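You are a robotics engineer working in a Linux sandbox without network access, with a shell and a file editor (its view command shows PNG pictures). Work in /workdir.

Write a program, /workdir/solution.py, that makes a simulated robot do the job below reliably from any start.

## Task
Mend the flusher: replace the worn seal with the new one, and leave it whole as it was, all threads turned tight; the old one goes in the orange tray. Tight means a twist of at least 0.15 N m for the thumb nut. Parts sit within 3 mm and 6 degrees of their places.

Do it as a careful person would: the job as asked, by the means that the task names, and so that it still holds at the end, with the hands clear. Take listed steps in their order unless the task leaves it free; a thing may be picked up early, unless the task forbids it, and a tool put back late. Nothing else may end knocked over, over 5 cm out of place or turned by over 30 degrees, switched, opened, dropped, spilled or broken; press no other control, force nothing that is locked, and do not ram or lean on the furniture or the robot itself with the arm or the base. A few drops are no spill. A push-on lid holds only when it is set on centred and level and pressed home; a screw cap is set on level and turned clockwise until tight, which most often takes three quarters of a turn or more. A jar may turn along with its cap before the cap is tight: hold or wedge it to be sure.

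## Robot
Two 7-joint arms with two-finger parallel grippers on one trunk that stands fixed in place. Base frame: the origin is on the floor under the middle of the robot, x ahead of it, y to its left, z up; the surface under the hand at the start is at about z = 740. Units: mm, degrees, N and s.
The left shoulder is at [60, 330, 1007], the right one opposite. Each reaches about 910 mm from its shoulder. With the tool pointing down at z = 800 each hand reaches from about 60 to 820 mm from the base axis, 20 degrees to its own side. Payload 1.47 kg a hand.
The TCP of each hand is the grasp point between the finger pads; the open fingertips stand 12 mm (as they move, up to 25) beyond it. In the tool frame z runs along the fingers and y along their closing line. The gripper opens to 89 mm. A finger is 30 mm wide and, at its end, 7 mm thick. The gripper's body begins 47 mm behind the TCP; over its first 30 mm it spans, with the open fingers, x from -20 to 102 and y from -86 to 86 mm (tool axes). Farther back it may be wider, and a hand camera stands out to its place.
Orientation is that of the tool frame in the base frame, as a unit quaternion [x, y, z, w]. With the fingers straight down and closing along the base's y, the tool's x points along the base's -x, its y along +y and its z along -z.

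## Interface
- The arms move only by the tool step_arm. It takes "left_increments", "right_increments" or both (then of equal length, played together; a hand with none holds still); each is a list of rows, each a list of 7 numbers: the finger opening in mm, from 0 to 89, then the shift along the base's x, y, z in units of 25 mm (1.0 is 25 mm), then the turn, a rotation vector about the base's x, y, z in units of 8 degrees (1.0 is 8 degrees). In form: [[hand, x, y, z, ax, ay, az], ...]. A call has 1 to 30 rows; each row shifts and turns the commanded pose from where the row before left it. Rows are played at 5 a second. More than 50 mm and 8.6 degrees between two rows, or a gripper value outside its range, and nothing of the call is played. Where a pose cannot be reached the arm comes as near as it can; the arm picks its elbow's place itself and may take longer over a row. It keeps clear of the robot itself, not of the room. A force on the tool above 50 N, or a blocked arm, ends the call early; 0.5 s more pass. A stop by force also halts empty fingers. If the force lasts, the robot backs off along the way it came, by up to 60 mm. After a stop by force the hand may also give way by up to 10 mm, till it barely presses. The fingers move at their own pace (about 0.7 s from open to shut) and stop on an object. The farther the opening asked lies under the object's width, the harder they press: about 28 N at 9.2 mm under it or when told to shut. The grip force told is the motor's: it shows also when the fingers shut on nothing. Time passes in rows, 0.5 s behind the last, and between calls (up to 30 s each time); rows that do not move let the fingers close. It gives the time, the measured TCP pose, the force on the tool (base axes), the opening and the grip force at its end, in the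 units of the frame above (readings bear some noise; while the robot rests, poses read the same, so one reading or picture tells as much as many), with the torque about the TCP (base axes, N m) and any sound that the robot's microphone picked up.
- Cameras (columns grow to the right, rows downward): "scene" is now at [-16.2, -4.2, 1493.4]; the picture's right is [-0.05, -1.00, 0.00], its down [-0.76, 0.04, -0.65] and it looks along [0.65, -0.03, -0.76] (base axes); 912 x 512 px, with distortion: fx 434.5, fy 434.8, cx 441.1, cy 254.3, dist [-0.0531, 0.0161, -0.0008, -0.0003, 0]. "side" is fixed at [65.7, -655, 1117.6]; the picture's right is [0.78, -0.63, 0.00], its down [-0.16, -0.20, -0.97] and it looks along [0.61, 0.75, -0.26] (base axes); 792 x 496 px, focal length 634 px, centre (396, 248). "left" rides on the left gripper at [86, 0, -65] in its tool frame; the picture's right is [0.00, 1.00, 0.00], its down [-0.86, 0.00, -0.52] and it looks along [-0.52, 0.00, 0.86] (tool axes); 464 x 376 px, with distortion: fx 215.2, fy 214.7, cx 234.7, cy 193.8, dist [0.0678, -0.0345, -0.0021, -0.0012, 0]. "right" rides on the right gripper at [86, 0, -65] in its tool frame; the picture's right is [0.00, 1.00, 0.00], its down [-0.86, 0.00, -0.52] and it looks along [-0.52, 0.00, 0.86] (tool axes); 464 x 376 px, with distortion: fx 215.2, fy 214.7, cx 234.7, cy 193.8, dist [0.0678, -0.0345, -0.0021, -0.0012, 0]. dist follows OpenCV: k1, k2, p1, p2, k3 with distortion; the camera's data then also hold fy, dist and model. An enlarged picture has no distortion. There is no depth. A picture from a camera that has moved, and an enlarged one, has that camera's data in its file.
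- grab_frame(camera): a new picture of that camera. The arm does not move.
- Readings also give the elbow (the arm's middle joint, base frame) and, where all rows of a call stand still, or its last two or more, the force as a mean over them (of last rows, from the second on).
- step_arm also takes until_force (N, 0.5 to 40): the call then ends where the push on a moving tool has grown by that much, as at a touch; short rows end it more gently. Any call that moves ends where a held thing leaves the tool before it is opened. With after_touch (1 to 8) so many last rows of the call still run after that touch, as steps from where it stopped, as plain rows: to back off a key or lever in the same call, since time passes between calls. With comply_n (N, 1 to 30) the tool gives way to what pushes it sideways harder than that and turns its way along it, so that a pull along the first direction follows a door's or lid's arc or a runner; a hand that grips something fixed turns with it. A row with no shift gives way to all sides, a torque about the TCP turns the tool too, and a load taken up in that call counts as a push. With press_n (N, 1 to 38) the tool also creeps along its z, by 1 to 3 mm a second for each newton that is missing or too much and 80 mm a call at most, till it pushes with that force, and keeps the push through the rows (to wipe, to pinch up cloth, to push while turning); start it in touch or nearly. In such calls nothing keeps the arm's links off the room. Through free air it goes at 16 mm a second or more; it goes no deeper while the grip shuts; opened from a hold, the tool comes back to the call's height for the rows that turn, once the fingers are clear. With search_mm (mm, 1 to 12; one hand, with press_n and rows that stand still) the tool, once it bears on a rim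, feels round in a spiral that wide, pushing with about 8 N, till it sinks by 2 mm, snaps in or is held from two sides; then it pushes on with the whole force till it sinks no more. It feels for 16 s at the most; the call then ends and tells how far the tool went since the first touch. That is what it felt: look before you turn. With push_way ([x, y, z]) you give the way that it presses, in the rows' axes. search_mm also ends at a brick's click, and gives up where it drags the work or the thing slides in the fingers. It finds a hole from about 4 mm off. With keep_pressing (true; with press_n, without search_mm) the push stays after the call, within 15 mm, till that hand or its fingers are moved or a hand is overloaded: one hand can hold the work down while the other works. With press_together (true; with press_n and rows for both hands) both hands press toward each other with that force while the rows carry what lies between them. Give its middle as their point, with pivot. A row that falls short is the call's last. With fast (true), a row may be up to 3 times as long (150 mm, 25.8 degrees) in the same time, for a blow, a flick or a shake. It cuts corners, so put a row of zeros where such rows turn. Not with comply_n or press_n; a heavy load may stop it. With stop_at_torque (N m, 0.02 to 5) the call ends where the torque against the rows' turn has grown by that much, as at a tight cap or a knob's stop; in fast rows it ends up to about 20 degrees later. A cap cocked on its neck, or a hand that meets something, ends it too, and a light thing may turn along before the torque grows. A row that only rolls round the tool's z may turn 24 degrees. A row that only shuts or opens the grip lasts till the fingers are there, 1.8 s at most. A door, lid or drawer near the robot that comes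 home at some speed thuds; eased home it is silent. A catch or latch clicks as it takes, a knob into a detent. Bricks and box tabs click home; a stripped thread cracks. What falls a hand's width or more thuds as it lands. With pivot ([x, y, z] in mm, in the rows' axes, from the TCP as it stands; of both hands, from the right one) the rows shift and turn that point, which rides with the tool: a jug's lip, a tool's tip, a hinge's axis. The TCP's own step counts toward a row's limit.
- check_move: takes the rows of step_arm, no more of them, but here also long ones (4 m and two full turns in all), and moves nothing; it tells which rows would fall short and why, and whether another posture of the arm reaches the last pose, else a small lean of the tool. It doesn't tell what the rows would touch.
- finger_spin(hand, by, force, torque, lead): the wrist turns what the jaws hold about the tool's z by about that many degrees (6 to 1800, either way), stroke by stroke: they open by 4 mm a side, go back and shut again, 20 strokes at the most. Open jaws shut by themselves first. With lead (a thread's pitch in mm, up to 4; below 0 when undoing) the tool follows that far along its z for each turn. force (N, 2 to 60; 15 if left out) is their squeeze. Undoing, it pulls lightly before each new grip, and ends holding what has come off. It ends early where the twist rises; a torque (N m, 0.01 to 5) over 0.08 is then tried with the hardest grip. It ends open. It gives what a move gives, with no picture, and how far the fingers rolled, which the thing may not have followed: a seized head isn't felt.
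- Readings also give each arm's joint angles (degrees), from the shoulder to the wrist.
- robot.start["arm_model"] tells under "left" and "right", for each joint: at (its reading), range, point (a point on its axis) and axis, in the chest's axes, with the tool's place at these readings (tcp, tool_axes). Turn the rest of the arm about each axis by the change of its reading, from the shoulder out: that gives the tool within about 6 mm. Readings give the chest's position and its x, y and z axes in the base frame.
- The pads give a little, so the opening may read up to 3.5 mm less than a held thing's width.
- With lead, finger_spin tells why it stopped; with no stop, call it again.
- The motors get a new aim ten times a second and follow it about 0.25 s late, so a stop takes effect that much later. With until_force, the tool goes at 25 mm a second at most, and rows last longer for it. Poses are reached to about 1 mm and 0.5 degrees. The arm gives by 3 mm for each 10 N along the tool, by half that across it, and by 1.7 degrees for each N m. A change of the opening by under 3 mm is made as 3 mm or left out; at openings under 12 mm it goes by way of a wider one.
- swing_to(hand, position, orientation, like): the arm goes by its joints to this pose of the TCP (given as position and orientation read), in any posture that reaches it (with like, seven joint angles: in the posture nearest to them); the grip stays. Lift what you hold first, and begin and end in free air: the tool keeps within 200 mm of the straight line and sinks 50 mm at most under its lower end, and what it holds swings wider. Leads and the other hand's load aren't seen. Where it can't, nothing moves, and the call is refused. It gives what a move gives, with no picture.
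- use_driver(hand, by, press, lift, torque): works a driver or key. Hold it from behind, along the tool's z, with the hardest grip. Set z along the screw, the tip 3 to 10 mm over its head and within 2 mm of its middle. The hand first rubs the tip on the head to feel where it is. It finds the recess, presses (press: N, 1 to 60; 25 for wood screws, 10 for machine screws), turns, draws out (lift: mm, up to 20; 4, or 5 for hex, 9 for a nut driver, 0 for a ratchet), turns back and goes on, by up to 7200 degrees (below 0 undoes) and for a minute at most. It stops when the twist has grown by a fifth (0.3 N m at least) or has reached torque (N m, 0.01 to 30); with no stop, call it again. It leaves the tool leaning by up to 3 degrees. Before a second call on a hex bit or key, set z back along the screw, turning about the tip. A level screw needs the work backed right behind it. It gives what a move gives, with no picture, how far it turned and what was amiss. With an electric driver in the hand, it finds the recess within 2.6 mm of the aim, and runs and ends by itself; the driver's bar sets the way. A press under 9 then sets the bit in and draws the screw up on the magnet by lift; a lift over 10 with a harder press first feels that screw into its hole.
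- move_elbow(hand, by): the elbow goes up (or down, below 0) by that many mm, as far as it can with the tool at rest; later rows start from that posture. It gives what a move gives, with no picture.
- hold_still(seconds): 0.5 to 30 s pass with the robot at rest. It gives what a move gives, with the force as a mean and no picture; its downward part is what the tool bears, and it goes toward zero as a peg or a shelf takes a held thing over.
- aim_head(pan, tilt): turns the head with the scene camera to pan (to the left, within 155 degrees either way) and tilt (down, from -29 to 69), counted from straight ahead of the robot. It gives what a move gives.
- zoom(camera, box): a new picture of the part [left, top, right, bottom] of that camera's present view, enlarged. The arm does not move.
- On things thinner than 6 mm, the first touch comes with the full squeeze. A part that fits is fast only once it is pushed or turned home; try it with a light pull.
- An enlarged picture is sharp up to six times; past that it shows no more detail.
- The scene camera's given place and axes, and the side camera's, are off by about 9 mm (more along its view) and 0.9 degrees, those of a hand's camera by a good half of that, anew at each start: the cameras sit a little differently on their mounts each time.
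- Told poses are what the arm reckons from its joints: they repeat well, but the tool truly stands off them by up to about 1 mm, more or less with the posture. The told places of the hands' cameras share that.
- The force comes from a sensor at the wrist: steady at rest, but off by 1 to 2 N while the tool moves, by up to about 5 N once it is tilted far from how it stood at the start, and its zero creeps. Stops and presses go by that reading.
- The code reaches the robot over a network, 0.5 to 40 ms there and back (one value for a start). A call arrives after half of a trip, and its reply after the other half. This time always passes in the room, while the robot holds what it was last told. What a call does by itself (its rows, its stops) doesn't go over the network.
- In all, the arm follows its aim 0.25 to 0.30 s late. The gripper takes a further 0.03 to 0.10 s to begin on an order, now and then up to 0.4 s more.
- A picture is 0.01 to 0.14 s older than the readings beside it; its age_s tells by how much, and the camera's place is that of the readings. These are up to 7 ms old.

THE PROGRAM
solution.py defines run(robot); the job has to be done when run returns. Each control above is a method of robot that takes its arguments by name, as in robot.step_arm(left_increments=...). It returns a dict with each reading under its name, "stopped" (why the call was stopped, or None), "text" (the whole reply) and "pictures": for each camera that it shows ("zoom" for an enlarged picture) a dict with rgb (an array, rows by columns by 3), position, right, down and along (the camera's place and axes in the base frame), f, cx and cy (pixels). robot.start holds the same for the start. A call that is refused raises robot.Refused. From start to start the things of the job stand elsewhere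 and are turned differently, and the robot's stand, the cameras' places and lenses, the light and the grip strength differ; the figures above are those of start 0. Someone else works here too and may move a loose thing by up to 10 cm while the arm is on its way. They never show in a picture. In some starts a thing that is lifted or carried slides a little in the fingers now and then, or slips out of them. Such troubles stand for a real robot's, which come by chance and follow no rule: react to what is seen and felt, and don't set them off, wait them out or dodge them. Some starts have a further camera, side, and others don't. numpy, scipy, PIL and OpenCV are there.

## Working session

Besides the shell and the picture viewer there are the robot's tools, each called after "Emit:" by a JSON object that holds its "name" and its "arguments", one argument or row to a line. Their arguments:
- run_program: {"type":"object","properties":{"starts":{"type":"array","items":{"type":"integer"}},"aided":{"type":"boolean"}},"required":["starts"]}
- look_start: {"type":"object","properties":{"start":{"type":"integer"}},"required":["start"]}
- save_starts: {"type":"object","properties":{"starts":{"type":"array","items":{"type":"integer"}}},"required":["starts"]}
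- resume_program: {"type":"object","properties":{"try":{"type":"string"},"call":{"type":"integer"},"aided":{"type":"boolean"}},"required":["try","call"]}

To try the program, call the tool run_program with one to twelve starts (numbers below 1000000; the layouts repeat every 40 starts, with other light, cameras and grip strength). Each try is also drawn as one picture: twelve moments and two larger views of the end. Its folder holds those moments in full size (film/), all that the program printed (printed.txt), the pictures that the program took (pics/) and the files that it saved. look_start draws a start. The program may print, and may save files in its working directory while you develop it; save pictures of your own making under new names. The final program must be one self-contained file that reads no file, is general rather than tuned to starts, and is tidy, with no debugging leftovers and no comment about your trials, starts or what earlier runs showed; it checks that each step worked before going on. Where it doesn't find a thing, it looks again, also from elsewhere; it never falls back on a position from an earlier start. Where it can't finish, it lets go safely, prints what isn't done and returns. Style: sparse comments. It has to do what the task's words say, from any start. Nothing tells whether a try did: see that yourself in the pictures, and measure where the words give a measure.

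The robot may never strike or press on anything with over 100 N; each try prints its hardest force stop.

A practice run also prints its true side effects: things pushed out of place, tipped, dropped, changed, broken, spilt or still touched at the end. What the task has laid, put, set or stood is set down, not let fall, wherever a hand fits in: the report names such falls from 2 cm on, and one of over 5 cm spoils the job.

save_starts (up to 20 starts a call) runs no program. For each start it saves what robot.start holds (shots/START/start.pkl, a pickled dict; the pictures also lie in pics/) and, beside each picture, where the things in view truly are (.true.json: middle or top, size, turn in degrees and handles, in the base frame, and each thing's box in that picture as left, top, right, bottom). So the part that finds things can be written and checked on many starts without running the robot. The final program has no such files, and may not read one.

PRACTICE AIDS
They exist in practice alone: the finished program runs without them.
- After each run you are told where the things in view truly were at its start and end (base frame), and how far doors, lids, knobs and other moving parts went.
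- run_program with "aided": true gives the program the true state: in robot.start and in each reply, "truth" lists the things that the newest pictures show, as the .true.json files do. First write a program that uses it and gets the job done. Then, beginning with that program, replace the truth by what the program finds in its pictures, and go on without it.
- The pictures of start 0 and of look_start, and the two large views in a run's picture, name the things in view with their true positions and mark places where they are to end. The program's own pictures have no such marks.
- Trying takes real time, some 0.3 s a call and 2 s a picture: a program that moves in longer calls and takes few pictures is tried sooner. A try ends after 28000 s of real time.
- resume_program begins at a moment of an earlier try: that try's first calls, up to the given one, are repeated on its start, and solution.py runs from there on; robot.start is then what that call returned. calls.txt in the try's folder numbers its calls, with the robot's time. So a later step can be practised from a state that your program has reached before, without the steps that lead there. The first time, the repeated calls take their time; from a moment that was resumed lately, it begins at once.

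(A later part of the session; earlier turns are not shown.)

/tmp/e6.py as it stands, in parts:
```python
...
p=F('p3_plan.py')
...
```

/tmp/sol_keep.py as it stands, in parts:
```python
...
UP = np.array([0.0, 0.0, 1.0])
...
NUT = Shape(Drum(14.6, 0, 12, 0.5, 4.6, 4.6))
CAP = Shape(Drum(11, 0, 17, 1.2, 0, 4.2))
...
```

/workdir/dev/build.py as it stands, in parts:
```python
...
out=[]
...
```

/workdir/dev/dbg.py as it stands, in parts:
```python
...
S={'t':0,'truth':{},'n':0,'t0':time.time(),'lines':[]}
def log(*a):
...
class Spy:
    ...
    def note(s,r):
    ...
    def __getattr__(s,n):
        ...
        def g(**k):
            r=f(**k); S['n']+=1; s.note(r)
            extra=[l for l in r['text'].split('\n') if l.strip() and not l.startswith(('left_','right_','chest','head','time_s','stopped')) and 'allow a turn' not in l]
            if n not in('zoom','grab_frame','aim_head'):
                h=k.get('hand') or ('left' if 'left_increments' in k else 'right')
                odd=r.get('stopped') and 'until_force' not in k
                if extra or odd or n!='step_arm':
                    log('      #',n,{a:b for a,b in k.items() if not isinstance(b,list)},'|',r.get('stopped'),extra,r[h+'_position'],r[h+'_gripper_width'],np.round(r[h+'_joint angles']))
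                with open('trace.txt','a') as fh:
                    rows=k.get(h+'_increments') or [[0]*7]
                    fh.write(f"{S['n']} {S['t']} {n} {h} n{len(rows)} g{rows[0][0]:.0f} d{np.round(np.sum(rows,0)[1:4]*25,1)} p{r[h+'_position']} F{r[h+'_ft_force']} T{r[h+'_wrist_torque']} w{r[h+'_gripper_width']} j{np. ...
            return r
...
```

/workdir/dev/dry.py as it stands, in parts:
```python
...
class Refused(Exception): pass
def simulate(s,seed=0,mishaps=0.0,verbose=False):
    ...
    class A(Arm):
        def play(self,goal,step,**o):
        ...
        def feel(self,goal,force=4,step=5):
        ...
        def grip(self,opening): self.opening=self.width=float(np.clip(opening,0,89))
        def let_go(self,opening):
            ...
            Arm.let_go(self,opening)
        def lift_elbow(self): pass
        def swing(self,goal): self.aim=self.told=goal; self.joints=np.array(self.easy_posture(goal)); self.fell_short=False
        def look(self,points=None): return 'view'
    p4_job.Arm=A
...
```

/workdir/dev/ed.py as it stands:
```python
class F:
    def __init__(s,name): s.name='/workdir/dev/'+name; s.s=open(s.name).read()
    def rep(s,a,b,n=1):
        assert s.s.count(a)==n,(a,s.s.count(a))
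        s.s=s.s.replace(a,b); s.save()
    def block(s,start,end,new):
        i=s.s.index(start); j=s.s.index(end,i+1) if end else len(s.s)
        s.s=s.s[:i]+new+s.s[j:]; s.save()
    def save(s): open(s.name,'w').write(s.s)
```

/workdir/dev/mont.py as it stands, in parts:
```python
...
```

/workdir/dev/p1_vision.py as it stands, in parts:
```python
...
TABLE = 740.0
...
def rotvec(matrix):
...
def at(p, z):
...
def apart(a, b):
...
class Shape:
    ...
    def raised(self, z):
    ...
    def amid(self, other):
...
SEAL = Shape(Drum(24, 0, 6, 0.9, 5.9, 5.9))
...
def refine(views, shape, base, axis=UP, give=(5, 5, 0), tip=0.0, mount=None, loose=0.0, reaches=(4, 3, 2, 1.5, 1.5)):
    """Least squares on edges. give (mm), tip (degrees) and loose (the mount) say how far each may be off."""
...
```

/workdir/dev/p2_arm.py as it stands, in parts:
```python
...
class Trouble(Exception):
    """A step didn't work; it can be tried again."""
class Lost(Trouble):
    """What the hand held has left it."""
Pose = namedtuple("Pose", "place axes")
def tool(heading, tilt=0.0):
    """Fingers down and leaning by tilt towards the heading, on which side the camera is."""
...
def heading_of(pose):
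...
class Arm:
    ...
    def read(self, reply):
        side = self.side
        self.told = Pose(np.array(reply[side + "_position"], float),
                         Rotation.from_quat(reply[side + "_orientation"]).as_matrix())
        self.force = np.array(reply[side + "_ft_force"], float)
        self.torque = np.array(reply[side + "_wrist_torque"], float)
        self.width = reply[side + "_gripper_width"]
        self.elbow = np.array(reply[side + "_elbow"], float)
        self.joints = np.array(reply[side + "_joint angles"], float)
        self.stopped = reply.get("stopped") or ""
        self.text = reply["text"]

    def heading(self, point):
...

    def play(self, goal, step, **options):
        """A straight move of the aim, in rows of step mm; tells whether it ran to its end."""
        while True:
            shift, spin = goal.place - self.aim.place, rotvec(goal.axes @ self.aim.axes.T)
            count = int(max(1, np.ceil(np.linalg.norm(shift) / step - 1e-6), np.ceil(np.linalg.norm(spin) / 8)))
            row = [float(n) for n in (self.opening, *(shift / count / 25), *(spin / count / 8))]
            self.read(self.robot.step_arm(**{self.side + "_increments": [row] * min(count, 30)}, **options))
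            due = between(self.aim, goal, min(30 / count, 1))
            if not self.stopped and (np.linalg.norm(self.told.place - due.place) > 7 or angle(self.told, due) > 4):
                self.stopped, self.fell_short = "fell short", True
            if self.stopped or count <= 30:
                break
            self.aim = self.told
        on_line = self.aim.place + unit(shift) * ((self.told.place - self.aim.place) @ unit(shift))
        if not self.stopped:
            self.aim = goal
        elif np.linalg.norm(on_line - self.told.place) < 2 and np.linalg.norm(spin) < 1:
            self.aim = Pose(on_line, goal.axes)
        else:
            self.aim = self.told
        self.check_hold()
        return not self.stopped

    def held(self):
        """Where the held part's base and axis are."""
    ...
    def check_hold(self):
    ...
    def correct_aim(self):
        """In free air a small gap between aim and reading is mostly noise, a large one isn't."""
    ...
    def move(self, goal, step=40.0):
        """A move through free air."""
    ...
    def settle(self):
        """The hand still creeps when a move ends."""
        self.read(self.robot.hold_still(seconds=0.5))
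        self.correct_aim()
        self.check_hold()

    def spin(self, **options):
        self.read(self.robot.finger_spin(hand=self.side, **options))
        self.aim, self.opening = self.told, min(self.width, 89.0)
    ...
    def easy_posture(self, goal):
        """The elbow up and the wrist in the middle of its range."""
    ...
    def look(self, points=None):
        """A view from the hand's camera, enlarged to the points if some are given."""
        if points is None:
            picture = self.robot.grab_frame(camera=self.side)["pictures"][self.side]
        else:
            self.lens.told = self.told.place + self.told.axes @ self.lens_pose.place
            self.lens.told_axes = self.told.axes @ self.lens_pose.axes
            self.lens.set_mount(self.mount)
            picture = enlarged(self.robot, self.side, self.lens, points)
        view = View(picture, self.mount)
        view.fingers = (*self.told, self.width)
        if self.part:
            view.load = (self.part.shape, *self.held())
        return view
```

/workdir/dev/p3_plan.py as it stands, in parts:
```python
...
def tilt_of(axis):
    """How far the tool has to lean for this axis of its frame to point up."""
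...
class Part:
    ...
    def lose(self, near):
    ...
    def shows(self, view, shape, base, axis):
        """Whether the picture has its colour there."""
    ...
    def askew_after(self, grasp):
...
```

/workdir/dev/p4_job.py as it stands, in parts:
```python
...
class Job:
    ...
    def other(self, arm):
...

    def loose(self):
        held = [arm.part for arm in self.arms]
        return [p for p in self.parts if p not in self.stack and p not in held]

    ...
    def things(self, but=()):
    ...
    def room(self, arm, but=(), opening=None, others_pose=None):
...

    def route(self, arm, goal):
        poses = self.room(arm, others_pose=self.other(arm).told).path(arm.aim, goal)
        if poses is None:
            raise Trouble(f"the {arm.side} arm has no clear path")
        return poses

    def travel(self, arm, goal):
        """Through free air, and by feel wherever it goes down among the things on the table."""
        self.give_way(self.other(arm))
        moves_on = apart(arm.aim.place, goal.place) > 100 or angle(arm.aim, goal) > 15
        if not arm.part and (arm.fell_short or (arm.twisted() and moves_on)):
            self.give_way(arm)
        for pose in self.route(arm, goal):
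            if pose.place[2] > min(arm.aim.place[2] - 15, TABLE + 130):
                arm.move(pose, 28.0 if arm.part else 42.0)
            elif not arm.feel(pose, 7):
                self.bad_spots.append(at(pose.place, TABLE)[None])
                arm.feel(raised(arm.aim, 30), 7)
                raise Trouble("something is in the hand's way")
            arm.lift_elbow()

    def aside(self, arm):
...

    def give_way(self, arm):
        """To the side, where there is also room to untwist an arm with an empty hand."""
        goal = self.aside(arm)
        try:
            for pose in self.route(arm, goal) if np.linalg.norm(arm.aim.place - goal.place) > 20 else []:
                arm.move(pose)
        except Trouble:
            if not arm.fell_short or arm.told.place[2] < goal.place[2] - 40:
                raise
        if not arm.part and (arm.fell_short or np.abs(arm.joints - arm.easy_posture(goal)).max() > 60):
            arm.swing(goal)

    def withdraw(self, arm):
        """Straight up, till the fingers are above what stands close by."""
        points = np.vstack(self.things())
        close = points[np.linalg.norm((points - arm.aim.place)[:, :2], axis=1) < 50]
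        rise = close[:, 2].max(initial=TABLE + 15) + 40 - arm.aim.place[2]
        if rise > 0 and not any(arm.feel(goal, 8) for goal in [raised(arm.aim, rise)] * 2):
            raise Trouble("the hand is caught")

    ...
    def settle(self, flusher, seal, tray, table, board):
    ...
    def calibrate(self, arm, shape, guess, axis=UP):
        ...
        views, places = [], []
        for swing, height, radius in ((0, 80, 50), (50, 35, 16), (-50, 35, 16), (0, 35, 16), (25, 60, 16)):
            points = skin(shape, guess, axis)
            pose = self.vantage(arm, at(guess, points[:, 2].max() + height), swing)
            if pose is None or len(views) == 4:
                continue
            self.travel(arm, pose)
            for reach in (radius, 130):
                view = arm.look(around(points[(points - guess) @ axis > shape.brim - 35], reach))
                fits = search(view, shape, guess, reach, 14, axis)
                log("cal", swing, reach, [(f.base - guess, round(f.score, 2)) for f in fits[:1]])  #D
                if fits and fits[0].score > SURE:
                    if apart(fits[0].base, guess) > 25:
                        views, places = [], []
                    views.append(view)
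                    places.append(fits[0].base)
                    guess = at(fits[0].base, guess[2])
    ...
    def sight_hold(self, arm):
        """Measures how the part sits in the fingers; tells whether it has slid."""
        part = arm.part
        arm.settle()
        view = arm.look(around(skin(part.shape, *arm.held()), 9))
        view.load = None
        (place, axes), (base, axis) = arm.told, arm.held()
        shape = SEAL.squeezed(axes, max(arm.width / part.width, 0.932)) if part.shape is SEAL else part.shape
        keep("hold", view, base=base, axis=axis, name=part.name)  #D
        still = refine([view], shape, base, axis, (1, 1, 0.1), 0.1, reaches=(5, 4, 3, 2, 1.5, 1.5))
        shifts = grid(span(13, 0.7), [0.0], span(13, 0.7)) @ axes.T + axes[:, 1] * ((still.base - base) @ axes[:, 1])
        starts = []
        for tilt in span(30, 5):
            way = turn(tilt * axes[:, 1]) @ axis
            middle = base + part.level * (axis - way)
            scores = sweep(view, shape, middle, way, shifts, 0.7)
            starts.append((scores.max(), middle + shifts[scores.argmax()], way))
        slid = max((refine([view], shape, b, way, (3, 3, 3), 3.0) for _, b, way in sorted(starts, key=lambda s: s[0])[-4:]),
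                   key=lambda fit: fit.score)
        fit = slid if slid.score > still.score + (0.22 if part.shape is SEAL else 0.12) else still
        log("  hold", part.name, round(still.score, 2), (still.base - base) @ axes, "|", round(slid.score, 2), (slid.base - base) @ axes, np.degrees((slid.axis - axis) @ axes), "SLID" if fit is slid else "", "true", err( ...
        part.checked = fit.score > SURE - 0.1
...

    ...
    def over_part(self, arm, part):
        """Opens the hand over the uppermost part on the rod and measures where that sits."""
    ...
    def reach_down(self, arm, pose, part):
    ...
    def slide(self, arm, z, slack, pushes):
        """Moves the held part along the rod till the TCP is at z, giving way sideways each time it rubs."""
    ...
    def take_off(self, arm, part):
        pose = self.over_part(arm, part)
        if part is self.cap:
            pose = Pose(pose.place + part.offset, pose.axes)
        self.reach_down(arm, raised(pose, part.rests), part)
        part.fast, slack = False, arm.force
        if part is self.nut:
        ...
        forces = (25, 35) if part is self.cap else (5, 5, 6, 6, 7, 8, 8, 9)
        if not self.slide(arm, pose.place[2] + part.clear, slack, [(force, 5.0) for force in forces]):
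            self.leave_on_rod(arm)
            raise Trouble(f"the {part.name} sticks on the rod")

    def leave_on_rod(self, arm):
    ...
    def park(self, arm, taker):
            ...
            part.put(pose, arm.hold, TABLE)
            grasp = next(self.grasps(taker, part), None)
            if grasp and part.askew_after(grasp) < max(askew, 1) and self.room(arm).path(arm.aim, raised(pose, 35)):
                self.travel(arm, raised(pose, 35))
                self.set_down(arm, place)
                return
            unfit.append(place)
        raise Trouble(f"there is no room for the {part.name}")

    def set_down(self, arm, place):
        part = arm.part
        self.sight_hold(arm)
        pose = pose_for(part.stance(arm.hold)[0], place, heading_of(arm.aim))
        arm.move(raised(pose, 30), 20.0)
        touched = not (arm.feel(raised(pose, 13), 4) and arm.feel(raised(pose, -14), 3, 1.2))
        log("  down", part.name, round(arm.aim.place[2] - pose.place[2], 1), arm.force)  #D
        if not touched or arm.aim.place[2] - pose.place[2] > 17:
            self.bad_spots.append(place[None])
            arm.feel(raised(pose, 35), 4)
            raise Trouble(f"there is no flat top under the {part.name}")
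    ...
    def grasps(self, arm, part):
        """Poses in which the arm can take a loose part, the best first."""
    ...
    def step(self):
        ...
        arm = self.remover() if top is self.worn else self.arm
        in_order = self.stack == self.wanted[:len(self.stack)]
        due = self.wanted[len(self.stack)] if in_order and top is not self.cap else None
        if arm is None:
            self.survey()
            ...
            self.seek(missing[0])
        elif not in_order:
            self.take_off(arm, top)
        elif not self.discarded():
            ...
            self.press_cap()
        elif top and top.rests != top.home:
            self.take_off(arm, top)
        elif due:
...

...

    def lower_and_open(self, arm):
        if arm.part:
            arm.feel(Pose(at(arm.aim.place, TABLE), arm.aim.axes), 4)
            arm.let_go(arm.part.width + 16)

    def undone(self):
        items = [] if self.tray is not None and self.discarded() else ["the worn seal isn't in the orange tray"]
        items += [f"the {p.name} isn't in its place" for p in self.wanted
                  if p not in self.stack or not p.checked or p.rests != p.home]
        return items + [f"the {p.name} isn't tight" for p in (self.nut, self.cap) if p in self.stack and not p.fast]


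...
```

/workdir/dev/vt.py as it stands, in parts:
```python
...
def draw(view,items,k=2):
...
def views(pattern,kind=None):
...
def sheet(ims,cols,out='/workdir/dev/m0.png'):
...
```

```bash
cd /workdir/runs; awk '$1>=438 && $1<=456' 036_start96/trace.txt | sed 's/ T\[[^]]*\]//' | cut -c1-170; cd ../dev; cat > t19.py <<'E'
from vt import *
from p4_job import *
ims=[]
for v,d in views('/workdir/runs/036_start96/views.pkl','level'):
    if d['n'] in (446,448): ims.append(draw(v,[(CAP,d['flusher']+136*UP,UP),(NUT.amid(CAP.raised(18)),d['flusher']+118*UP,UP)],1))
sheet(ims,2)
E
python3 t19.py
```

```text
438 932.6 step_arm left n17 g10 d[  0.    0.  -19.3] p[708.4, 109.0, 903.9] F[-7.4, 2.9, 13.9] w22.0 j[16. 50.  5. 55. -4. 76.  2.] None ['heard: snap']
439 934.0 step_arm left n1 g38 d[0. 0. 0.] p[708.3, 109.1, 903.9] F[0.1, 0.0, 0.0] w38.0 j[16. 49.  5. 55. -4. 76.  2.] None []
440 935.7 step_arm left n6 g38 d[ 0.   0.  29.1] p[708.5, 108.3, 921.9] F[0.0, 0.2, -0.1] w38.0 j[16. 50.  5. 50. -4. 80.  1.] None []
441 936.9 step_arm left n3 g38 d[ 0.   0.  11.1] p[708.4, 108.1, 933.1] F[0.4, 0.1, -0.1] w38.0 j[17. 50.  5. 48. -4. 82.  1.] None []
442 938.6 step_arm left n6 g38 d[-94.5  85.3 199. ] p[613.3, 194.5, 1132.0] F[0.1, 0.4, -0.6] w38.0 j[12. 23.  3. 59. -1. 98.  6.] None []
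443 941.2 step_arm left n10 g38 d[-283.5  255.9    0. ] p[330.6, 449.7, 1132.7] F[0.1, -0.3, -0.4] w38.0 j[ -5. -34. -12. 120.  -7.  94.   8.] None []
444 941.9 swing_to left n1 g0 d[0 0 0] p[330.5, 450.2, 1132.7] F[-0.1, 0.1, -0.2] w38.0 j[ -5. -34. -12. 120.  -7.  94.   8.] None []
445 945.1 step_arm left n13 g38 d[ 377.  -340.5 -196.4] p[707.6, 108.9, 937.1] F[0.1, 0.2, 0.7] w38.0 j[16. 50.  6. 48. -5. 82.  2.] None []
447 946.2 step_arm left n1 g38 d[-0.3  1.2  2.8] p[707.3, 111.0, 938.6] F[0.1, 0.3, -0.2] w38.0 j[16. 50.  6. 48. -5. 82.  2.] None []
449 947.2 step_arm left n1 g38 d[ 0.4 -0.8  0. ] p[707.4, 109.9, 938.4] F[-0.1, 0.3, -0.1] w38.0 j[16. 50.  6. 48. -5. 82.  2.] None []
450 949.1 step_arm left n7 g38 d[  0.1   0.  -34.6] p[707.2, 110.4, 904.3] F[0.0, 0.2, 0.2] w38.0 j[16. 49.  6. 56. -4. 75.  2.] None []
451 950.3 step_arm left n1 g10 d[0. 0. 0.] p[707.0, 109.5, 904.4] F[-0.8, -1.5, -0.1] w22.0 j[16. 49.  6. 56. -4. 75.  2.] None []
452 952.8 step_arm left n6 g10 d[ 0.  0. 30.] p[707.6, 110.3, 935.0] F[0.2, 0.0, -15.0] w22.0 j[16. 50.  6. 49. -4. 81.  2.] None []
453 953.6 step_arm left n1 g10 d[-20.6   6.8  -7.9] p[686.6, 117.0, 925.9] F[-1.2, 0.4, -15.2] w22.0 j[15. 42.  6. 64. -4. 75.  2.] None []
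456 956.5 step_arm left n3 g10 d[20.4 -6.9 69.7] p[707.7, 110.0, 996.3] F[0.0, 0.2, -15.2] w21.7 j[15. 36.  6. 65. -4. 69.  2.] None []
```

View /workdir/dev/m0.png

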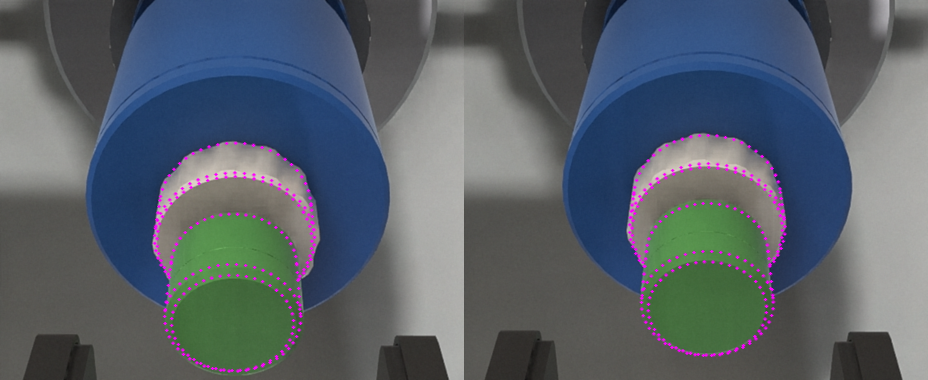

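```bash
cd /workdir/dev; grep STEP ../runs/027_start96/log.txt | sed -n '1,4p;$p' | tr '\n' ';'; grep STEP ../runs/027_start103/log.txt | sed -n '1,4p;$p' | tr '\n' ';'; n=$(grep STEP ../runs/027_start96/log.txt | sed 's/^\[\([0-9]*\) .*/\1/' | sed -n '2p'); python3 build.py resume 027_start96+027_start103 $n+443 '
cap=job.cap
pose=job.over_part(arm,cap); pose=Pose(pose.place+cap.offset,pose.axes)
job.reach_down(arm,raised(pose,cap.home),cap)
r=robot.check_move(left_increments=[[40,0,0,4,0,0,0],[40,-8,-8,0,0,0,0]]); log({k:v for k,v in r.items() if k not in("truth",)})
r=robot.check_move(left_increments=[[40,0,0,4,0,0,0],[40,18,-8,0,0,0,0]]); log({k:v for k,v in r.items() if k not in("truth",)})
arm.grip(10); fs=[]
for i in range(22):
    arm.play(raised(arm.aim,0.5),1.0); fs.append((float(arm.force[2]),"pop" in arm.text)[:1+("pop" in arm.text)])
log(fs)
arm.play(raised(arm.aim,-11),1.0)
log(arm.text[-60:])
arm.grip(40)
job.step=lambda:False
'; echo $n
```

```text
[0 0s] STEP ['rod cap'] [];[5 8s] STEP ['rod cap'] [];[16 31s] STEP ['rod cap'] [];[22 40s] STEP ['thumb nut'] ['rod cap'];[416 902s] STEP ['rod cap'] [];[0 0s] STEP ['rod cap'] [];[5 9s] STEP ['rod cap'] [];[16 28s] STEP ['rod cap'] [];[22 35s] STEP ['thumb nut'] ['rod cap'];[443 979s] STEP ['rod cap'] [];1704 lines
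5
```

```bash
cd /workdir/dev; cat > /tmp/code1.txt <<'E'
cap=job.cap
pose=job.over_part(arm,cap); pose=Pose(pose.place+cap.offset,pose.axes)
job.reach_down(arm,raised(pose,cap.home),cap)
r=robot.r.check_move(left_increments=[[40,0,0,4,0,0,0],[40,-8,-8,0,0,0,0]]); log({k:v for k,v in r.items() if k not in("truth",)})
r=robot.r.check_move(left_increments=[[40,0,0,4,0,0,0],[40,18,-8,0,0,0,0]]); log({k:v for k,v in r.items() if k not in("truth",)})
arm.grip(10); fs=[]
for i in range(22):
    arm.play(raised(arm.aim,0.5),1.0); fs.append(str(arm.force[2])+"pop"*("pop" in arm.text))
log("PULL",*fs)
arm.play(raised(arm.aim,-11),1.0)
log(arm.text[-60:])
arm.grip(40)
job.step=lambda:False
E
python3 build.py resume 027_start96+027_start103 16+443 "$(cat /tmp/code1.txt)"; sed -i 's/^\(\s*\)try: exec(code,dict(G,job=job,arm=job.arm,robot=job.robot))/\1try: exec(code,dict(G,job=job,arm=job.arm,robot=job.robot))/' dbg.py
```

```text
1704 lines
```

Emit:
{"name": "resume_program", "arguments": {
  "try": "027_start96",
  "call": 16
}}

```text
start 96: the program ran to its end; ended at 68 s after 35 calls; force stops 0; side effects: none; picture: runs/042_start96/film.png
truly, at the start (base frame, mm): valve seat middle [708.0, 109.0, 813.0], turned -106.0 degrees; new seal middle [695.0, 432.0, 757.0], turned -98.0 degrees; valve cage middle [708.0, 109.0, 816.0], turned -106.0 degrees; thumb nut middle [708.0, 109.0, 864.0], turned -106.0 degrees; rod cap middle [708.0, 109.0, 884.0], turned -106.0 degrees; worn seal middle [708.0, 109.0, 793.0], turned -106.0 degrees; orange tray top [750.0, -143.0, 744.0], turned -61.0 degrees
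truly, at the end (base frame, mm): valve seat middle [708.0, 109.0, 813.0], turned -106.0 degrees; new seal middle [695.0, 432.0, 757.0], turned -98.0 degrees; valve cage middle [708.0, 109.0, 816.0], turned -106.0 degrees; thumb nut middle [708.0, 109.0, 864.0], turned -106.0 degrees; rod cap middle [708.0, 109.0, 886.0], turned -106.0 degrees; worn seal middle [708.0, 109.0, 793.0], turned -106.0 degrees; orange tray top [750.0, -143.0, 744.0], turned -61.0 degrees
Not done: the worn seal isn't in the orange tray.
Not done: the new seal isn't in its place.
```

Emit:
{"name": "resume_program", "arguments": {
  "try": "027_start103",
  "call": 443
}}

```text
start 103: the program ran to its end; ended at 1014 s after 35 calls; force stops 0; side effects: none; picture: runs/043_start103/film.png
truly, at the start (base frame, mm): valve seat middle [580.0, 224.0, 813.0], turned -106.0 degrees; new seal middle [661.0, 351.0, 757.0], turned -112.0 degrees; valve cage middle [580.0, 224.0, 816.0], turned -106.0 degrees; thumb nut middle [580.0, 224.0, 864.0], turned -106.0 degrees; rod cap middle [580.0, 224.0, 884.0], turned -106.0 degrees; worn seal middle [580.0, 224.0, 793.0], turned -106.0 degrees; orange tray top [697.0, -246.0, 744.0], turned -88.0 degrees; spares tray middle [661.0, 351.0, 749.0], turned -112.0 degrees
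truly, at the end (base frame, mm): valve seat middle [580.0, 224.0, 813.0], turned -110.0 degrees; new seal middle [581.0, 224.0, 793.0], turned -110.0 degrees; valve cage middle [581.0, 223.0, 816.0], turned -110.0 degrees; thumb nut middle [580.0, 224.0, 864.0], turned -108.0 degrees; rod cap middle [580.0, 224.0, 884.0], turned -112.0 degrees; worn seal middle [700.0, -247.0, 747.0], turned -146.0 degrees; orange tray top [697.0, -246.0, 744.0], turned -88.0 degrees
Not done: the rod cap isn't tight.
```

```bash
cd /workdir/runs; for d in $(ls -d 04[2-3]_*); do echo $d; grep -v "flusher\|  rod\|STEP\|hold_still" $d/log.txt | cut -c1-600; done
```

```text
042_start96
[19 34s]   level rod cap 0.65 0.68 [ 0.5 -0.2  0.7] home
[21 37s] {'stopped': None, 'text': 'left hand would fall short: row 1 (row 1: the arm is stretched; short by 13.0 mm and 0.0 degrees; another posture of the arm reaches the last pose)', 'left hand would fall short': 'row 1 (row 1: the arm is stretched; short by 13.0 mm and 0.0 degrees; another posture of the arm reaches the last pose)', 'pictures': {}}
[21 37s] {'stopped': None, 'text': 'left hand would fall short: row 1, 2 (row 1: the arm is stretched; short by 13.0 mm and 0.0 degrees; no clear posture reaches the last pose from here)', 'left hand would fall short': 'row 1, 2 (row 1: the arm is stretched; short by 13.0 mm and 0.0 degrees; no clear posture reaches the last pose from here)', 'pictures': {}}
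[26 42s]       # step_arm {} | None ['heard: pop'] [707.6, 109.4, 908.9] 22.0 [  2.  54.  35.  53. -28.  80.  12.]
[44 56s] PULL 0.1 -2.1 -3.2 -0.4pop -0.3 -0.3 -0.2 0.0 -0.2 -0.1 0.0 -0.2 -0.2 0.0 -0.3 -0.1 -0.3 -0.4 -0.1 -0.2 -0.4 -0.2
[45 59s] 0.0, 1.0, 0.0], [0.0, 0.0, 1.0]]
head pan, tilt: [0.0, 48.0]
043_start103
[446 981s]   level rod cap 0.69 0.69 [-0.5  0.3  0.2] home
[448 984s] {'stopped': None, 'text': 'every row is in reach', 'every row is in reach': '', 'pictures': {}}
[448 984s] {'stopped': None, 'text': 'left hand would fall short: row 2 (row 2: the arm is stretched; short by 345.0 mm and 0.0 degrees; no clear posture reaches the last pose from here)', 'left hand would fall short': 'row 2 (row 2: the arm is stretched; short by 345.0 mm and 0.0 degrees; no clear posture reaches the last pose from here)', 'pictures': {}}
[471 1003s] PULL 0.7 -0.1 -2.7 -3.1 -6.2 -6.4 -8.5 -9.1 -11.4 -11.0 -12.1 -12.3 -12.0 -12.1 -12.3 -14.7 -14.5 -14.4 -14.6 -14.5 -14.5 -14.7
[472 1005s] 0, -0.0001], [0.0, 0.0001, 1.0]]
head pan, tilt: [0.1, 48.1]
```

```bash
cd /workdir/dev; cat > t19.py <<'E'
from vt import *
from p4_job import *
ims=[]
for v,d in views('/workdir/runs/041_start96/views.pkl'):
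    if d['kind']=='hold' and d['n']>460 or d['kind']=='part' and d['n']==460:
        ims.append(draw(v,[(CAP,d['base'],d['axis'])],1)); print(d['n'],d['kind'],d['base'],d['axis'],tilt_of(UP@v.fingers[1]),v.eye)
sheet(ims,2)
E
python3 t19.py; awk '$1>=463 && $1<=470' ../runs/041_start96/trace.txt | sed 's/ T\[[^]]*\]//' | cut -c1-150
```

```text
460 part [458.8  85.4 751. ] [-0.8  0.5  0. ] 54.967088923243665 [435.1  99.1 947.6]
467 hold [450.5  89.7 774.9] [0. 0. 1.] -33.78929063564542 [563.6  19.7 803.6]
463 1004.4 step_arm left n1 g10 d[0. 0. 0.] p[439.7, 97.5, 768.4] F[0.6, -0.1, -0.4] w22.0 j[ 24.  40.   6. 158.  -1. -72.  -5.] None []
464 1005.5 step_arm left n3 g10 d[ 0.  0. 30.] p[439.2, 97.1, 798.1] F[0.1, -0.2, -0.7] w22.0 j[ 24.  32.   7. 161.  -1. -67.  -4.] None []
465 1008.7 step_arm left n12 g10 d[ 24.9 -16.7  -1.5] p[465.0, 80.9, 797.0] F[-0.5, 0.0, 0.4] w22.0 j[31. 41.  1. 87. -0. 86.  0.] None []
466 1009.7 hold_still right n1 g0 d[0 0 0] p[330.4, -449.8, 1132.3] F[0.6, -0.3, 0.3] w88.9 j[-40. -34.  10. 120.   6.  94.  -7.] None []
468 1010.9 step_arm left n2 g10 d[  5.6  -4.2 -21.5] p[470.4, 76.7, 775.3] F[0.0, 0.2, 0.7] w22.0 j[31. 50.  1. 76. -1. 94.  1.] None []
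469 1012.2 step_arm left n4 g10 d[ -0.    0.  -16.9] p[470.8, 76.5, 768.9] F[-0.2, 0.0, 0.6] w22.0 j[31. 52.  1. 75. -1. 94.  0.] stopped in row 4 (le
470 1013.3 step_arm left n3 g10 d[-0.   0.  11.7] p[469.8, 76.7, 780.6] F[-0.6, 0.1, 0.2] w22.0 j[31. 50.  1. 75. -1. 94.  1.] None []
```

View /workdir/dev/m0.png

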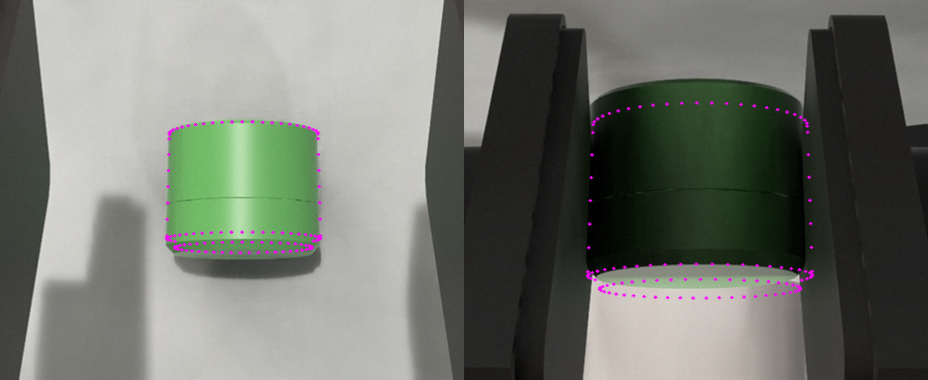

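```bash
cd /workdir/dev; cat > /tmp/e5.py <<'E'
from ed import F
f=F('p2_arm.py')
f.rep('''        self.text = reply["text"]
''','''        self.text, self.settled = reply["text"], False
''')
f.rep('''    def play(self, goal, step, **options):
''','''    def row(self, start, end, count=1):
        shift, spin = end.place - start.place, rotvec(end.axes @ start.axes.T)
        return [float(n) for n in (self.opening, *(shift / count / 25), *(spin / count / 8))]

    def can_follow(self, path):
        """Whether there is a path, and the joints allow it from the present posture."""
        if not path:
            return path is not None
        rows = [self.row(a, b) for a, b in zip([self.aim, *path], path)]
        return "fall short" not in self.robot.check_move(**{self.side + "_increments": rows})["text"]

    def play(self, goal, step, **options):
''')
f.rep('''            row = [float(n) for n in (self.opening, *(shift / count / 25), *(spin / count / 8))]
            self.read(self.robot.step_arm(**{self.side + "_increments": [row] * min(count, 30)}, **options))
''','''            rows = [self.row(self.aim, goal, count)] * min(count, 30)
            self.read(self.robot.step_arm(**{self.side + "_increments": rows}, **options))
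''')
f.rep('''        """The hand still creeps when a move ends."""
        self.read(self.robot.hold_still(seconds=0.5))
        self.correct_aim()
        self.check_hold()
''','''        """The hand still creeps when a move ends."""
        if not self.settled:
            self.read(self.robot.hold_still(seconds=0.5))
            self.settled = True
            self.correct_aim()
            self.check_hold()
''')
f.rep('''        if points is None:
            picture =''','''        self.settle()
        if points is None:
            picture =''')
f=F('p4_job.py')
f.rep('''        arm.settle()
        view = arm.look''','''        view = arm.look''')
f.block('    def route(self, arm, goal):','    def travel(','''    def route(self, arm, goal):
        return self.room(arm, others_pose=self.other(arm).told).path(arm.aim, goal)

''')
f.rep('''        for pose in self.route(arm, goal):
            if pose.place[2] > min''','''        path = self.route(arm, goal)
        if path is None:
            raise Trouble(f"the {arm.side} arm has no clear path")
        for pose in path:
            if pose.place[2] > min''')
f.block('    def give_way(self, arm):','    def withdraw(','''    def give_way(self, arm):
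        """To the side. An arm that is wound up gets as high by any way that its joints allow, and swings round."""
        goal = self.aside(arm)
        if np.linalg.norm(arm.aim.place - goal.place) > 20:
            high = at(arm.aim.place, goal.place[2])
            ends = [goal] + [Pose(high, tool(heading, tilt)) for tilt in (25, 50, 75)
                             for heading in (heading_of(arm.aim), arm.heading(high))]
            path = next(filter(arm.can_follow, (self.route(arm, end) for end in ends)), None)
            if path is None:
                raise Trouble(f"the {arm.side} arm has no clear path")
            for pose in path:
                arm.move(pose)
        wound = arm.fell_short or np.abs(arm.joints - arm.easy_posture(goal)).max() > 60
        if not arm.part and (wound or apart(arm.aim.place, goal.place) > 20):
            arm.swing(goal)

''')
f.rep('''        slid = max((refine([view], shape, b, way, (3, 3, 3), 3.0) for _, b, way in sorted(starts, key=lambda s: s[0])[-4:]),
                   key=lambda fit: fit.score)
        fit = slid if slid.score > still.score + (0.22 if part.shape is SEAL else 0.12) else still
''','''        fits = [refine([view], shape, b, way, (3, 3, 3), 3.0) for _, b, way in sorted(starts, key=lambda s: s[0])[-4:]]
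        merits = [fit.score * (1 if part.shows(view, part.shape, fit.base, fit.axis) else 0.6) for fit in fits]
        slid = fits[np.argmax(merits)]
        fit = slid if max(merits) > still.score + (0.22 if part.shape is SEAL else 0.12) else still
        log("  nocolour", part.name) if max(merits) < slid.score else None  #D
''')
f.rep('''        pose = self.over_part(arm, part)
        if part is self.cap:
            pose = Pose''','''        pose = self.over_part(arm, part)
        if self.in_order() and part.rests == part.home:
            return
        if part is self.cap:
            pose = Pose''')
f.rep('''        if not self.slide(arm, pose.place[2] + part.clear, slack, [(force, 5.0) for force in forces]):
            self.leave_on_rod(arm)
''','''        lifted = self.slide(arm, pose.place[2] + part.clear, slack, [(force, 5.0) for force in forces])
        bears_flusher = lifted and slack[2] - arm.force[2] > 7
        if bears_flusher:
            arm.feel(raised(pose, part.rests), 10)
        if bears_flusher or not lifted:
            self.leave_on_rod(arm)
''')
f.rep('''    def loose(self):
''','''    def in_order(self):
        return self.stack == self.wanted[:len(self.stack)]

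    def loose(self):
''')
f.rep('''        in_order = self.stack == self.wanted[:len(self.stack)]
        due = self.wanted[len(self.stack)] if in_order and top is not self.cap else None
''','''        due = self.wanted[len(self.stack)] if self.in_order() and top is not self.cap else None
''')
f.rep('''        elif not in_order:
''','''        elif not self.in_order():
''')
f.rep('''        elif top and top.rests != top.home:
''','''        elif top and not top.fast and top.rests != top.home:
''')
f.rep('''            grasp = next(self.grasps(taker, part), None)
            if grasp and part.askew_after(grasp) < max(askew, 1) and self.room(arm).path(arm.aim, raised(pose, 35)):
                self.travel(arm, raised(pose, 35))
                self.set_down(arm, place)
                return
            unfit.append(place)
        raise Trouble(f"there is no room for the {part.name}")
''','''            grasp = next(self.grasps(taker, part), None)
            if grasp and part.askew_after(grasp) < max(askew, 1) and arm.can_follow(self.route(arm, raised(pose, 35))):
                self.travel(arm, raised(pose, 35))
                self.set_down(arm, place)
                return
            unfit.append(place)
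        if cKDTree(np.vstack(self.things())[:, :2]).query(arm.held()[0][:2])[0] < 45:
            raise Trouble(f"there is no room for the {part.name}")
        self.lower_and_open(arm)
        raise Lost(f"the {part.name} had to be put down where it was")

    def lower_and_open(self, arm):
        part = arm.part
        if part:
            arm.feel(Pose(at(arm.aim.place, TABLE), arm.aim.axes), 4)
            part.lose(arm.held()[0])
            arm.let_go(part.width + 16)
''')
f.rep('''    def lower_and_open(self, arm):
        if arm.part:
            arm.feel(Pose(at(arm.aim.place, TABLE), arm.aim.axes), 4)
            arm.let_go(arm.part.width + 16)

''','')
f.rep('''                  if p not in self.stack or not p.checked or p.rests != p.home]
''','''                  if p not in self.stack or not (p.fast or (p.checked and p.rests == p.home))]
''')
f=F('dbg.py')
f.rep('''            r=f(**k); S['n']+=1; s.note(r)
''','''            r=f(**k); S['n']+=1; s.note(r)
            if n=='check_move':
                if 'short' in r['text']: log('      # CHECK',r['text'][:170])
                return r
''')
f.rep("odd or n!='step_arm':","odd or n not in('step_arm','hold_still'):")
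f=F('dry.py')
f.rep('''        def lift_elbow(self): pass
''','''        def lift_elbow(self): pass
        def can_follow(self,path): return path is not None
''')
E
PYTHONPATH=. python3 /tmp/e5.py; OMP_NUM_THREADS=1 timeout 570 python3 dry.py 'range(40)' | awk '{print $2}' | sort | uniq -c
```

```text
      2 FAIL
     38 ok
```

```bash
cd /workdir/dev; wc -l p*.py; OMP_NUM_THREADS=1 timeout 560 python3 dry.py 'range(40)' | grep -E "FAIL|ok" | tail -45
```

```text
  415 p1_vision.py
  227 p2_arm.py
  212 p3_plan.py
  808 p4_job.py
 1662 total
0/0 ok picks 12 len 11 cpu 2 []
1/0 ok picks 12 len 10 cpu 3 []
2/0 ok picks 12 len 10 cpu 3 []
3/0 ok picks 12 len 14 cpu 5 []
4/0 ok picks 12 len 10 cpu 2 []
5/0 ok picks 12 len 10 cpu 2 []
6/0 ok picks 12 len 15 cpu 8 []
7/0 ok picks 12 len 11 cpu 2 []
8/0 ok picks 12 len 11 cpu 2 []
9/0 ok picks 12 len 10 cpu 2 []
10/0 ok picks 12 len 15 cpu 19 []
11/0 ok picks 12 len 10 cpu 3 []
12/0 ok picks 12 len 14 cpu 2 []
13/0 ok picks 12 len 15 cpu 18 []
14/0 ok picks 12 len 11 cpu 3 []
15/0 ok picks 12 len 10 cpu 2 []
16/0 ok picks 12 len 11 cpu 2 []
17/0 ok picks 12 len 10 cpu 1 []
18/0 ok picks 12 len 10 cpu 2 []
19/0 ok picks 12 len 10 cpu 2 []
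20/0 ok picks 12 len 11 cpu 2 []
21/0 ok picks 12 len 10 cpu 3 []
22/0 ok picks 12 len 11 cpu 2 []
23/0 ok picks 12 len 14 cpu 14 []
24/0 ok picks 12 len 10 cpu 2 []
25/0 ok picks 12 len 10 cpu 2 []
26/0 ok picks 12 len 11 cpu 2 []
27/0 ok picks 12 len 15 cpu 2 []
28/0 ok picks 12 len 10 cpu 2 []
29/0 ok picks 12 len 11 cpu 2 []
30/0 ok picks 12 len 10 cpu 3 []
31/0 ok picks 12 len 10 cpu 2 []
32/0 ok picks 12 len 11 cpu 2 []
33/0 ok picks 12 len 15 cpu 3 []
34/0 FAIL there is no room for the lift tube picks 5 len 6 cpu 43 []
35/0 ok picks 12 len 15 cpu 16 []
36/0 ok picks 12 len 10 cpu 2 []
37/0 ok picks 12 len 14 cpu 3 []
38/0 FAIL there is no room for the lift tube picks 5 len 7 cpu 80 []
39/0 ok picks 12 len 10 cpu 2 []
```

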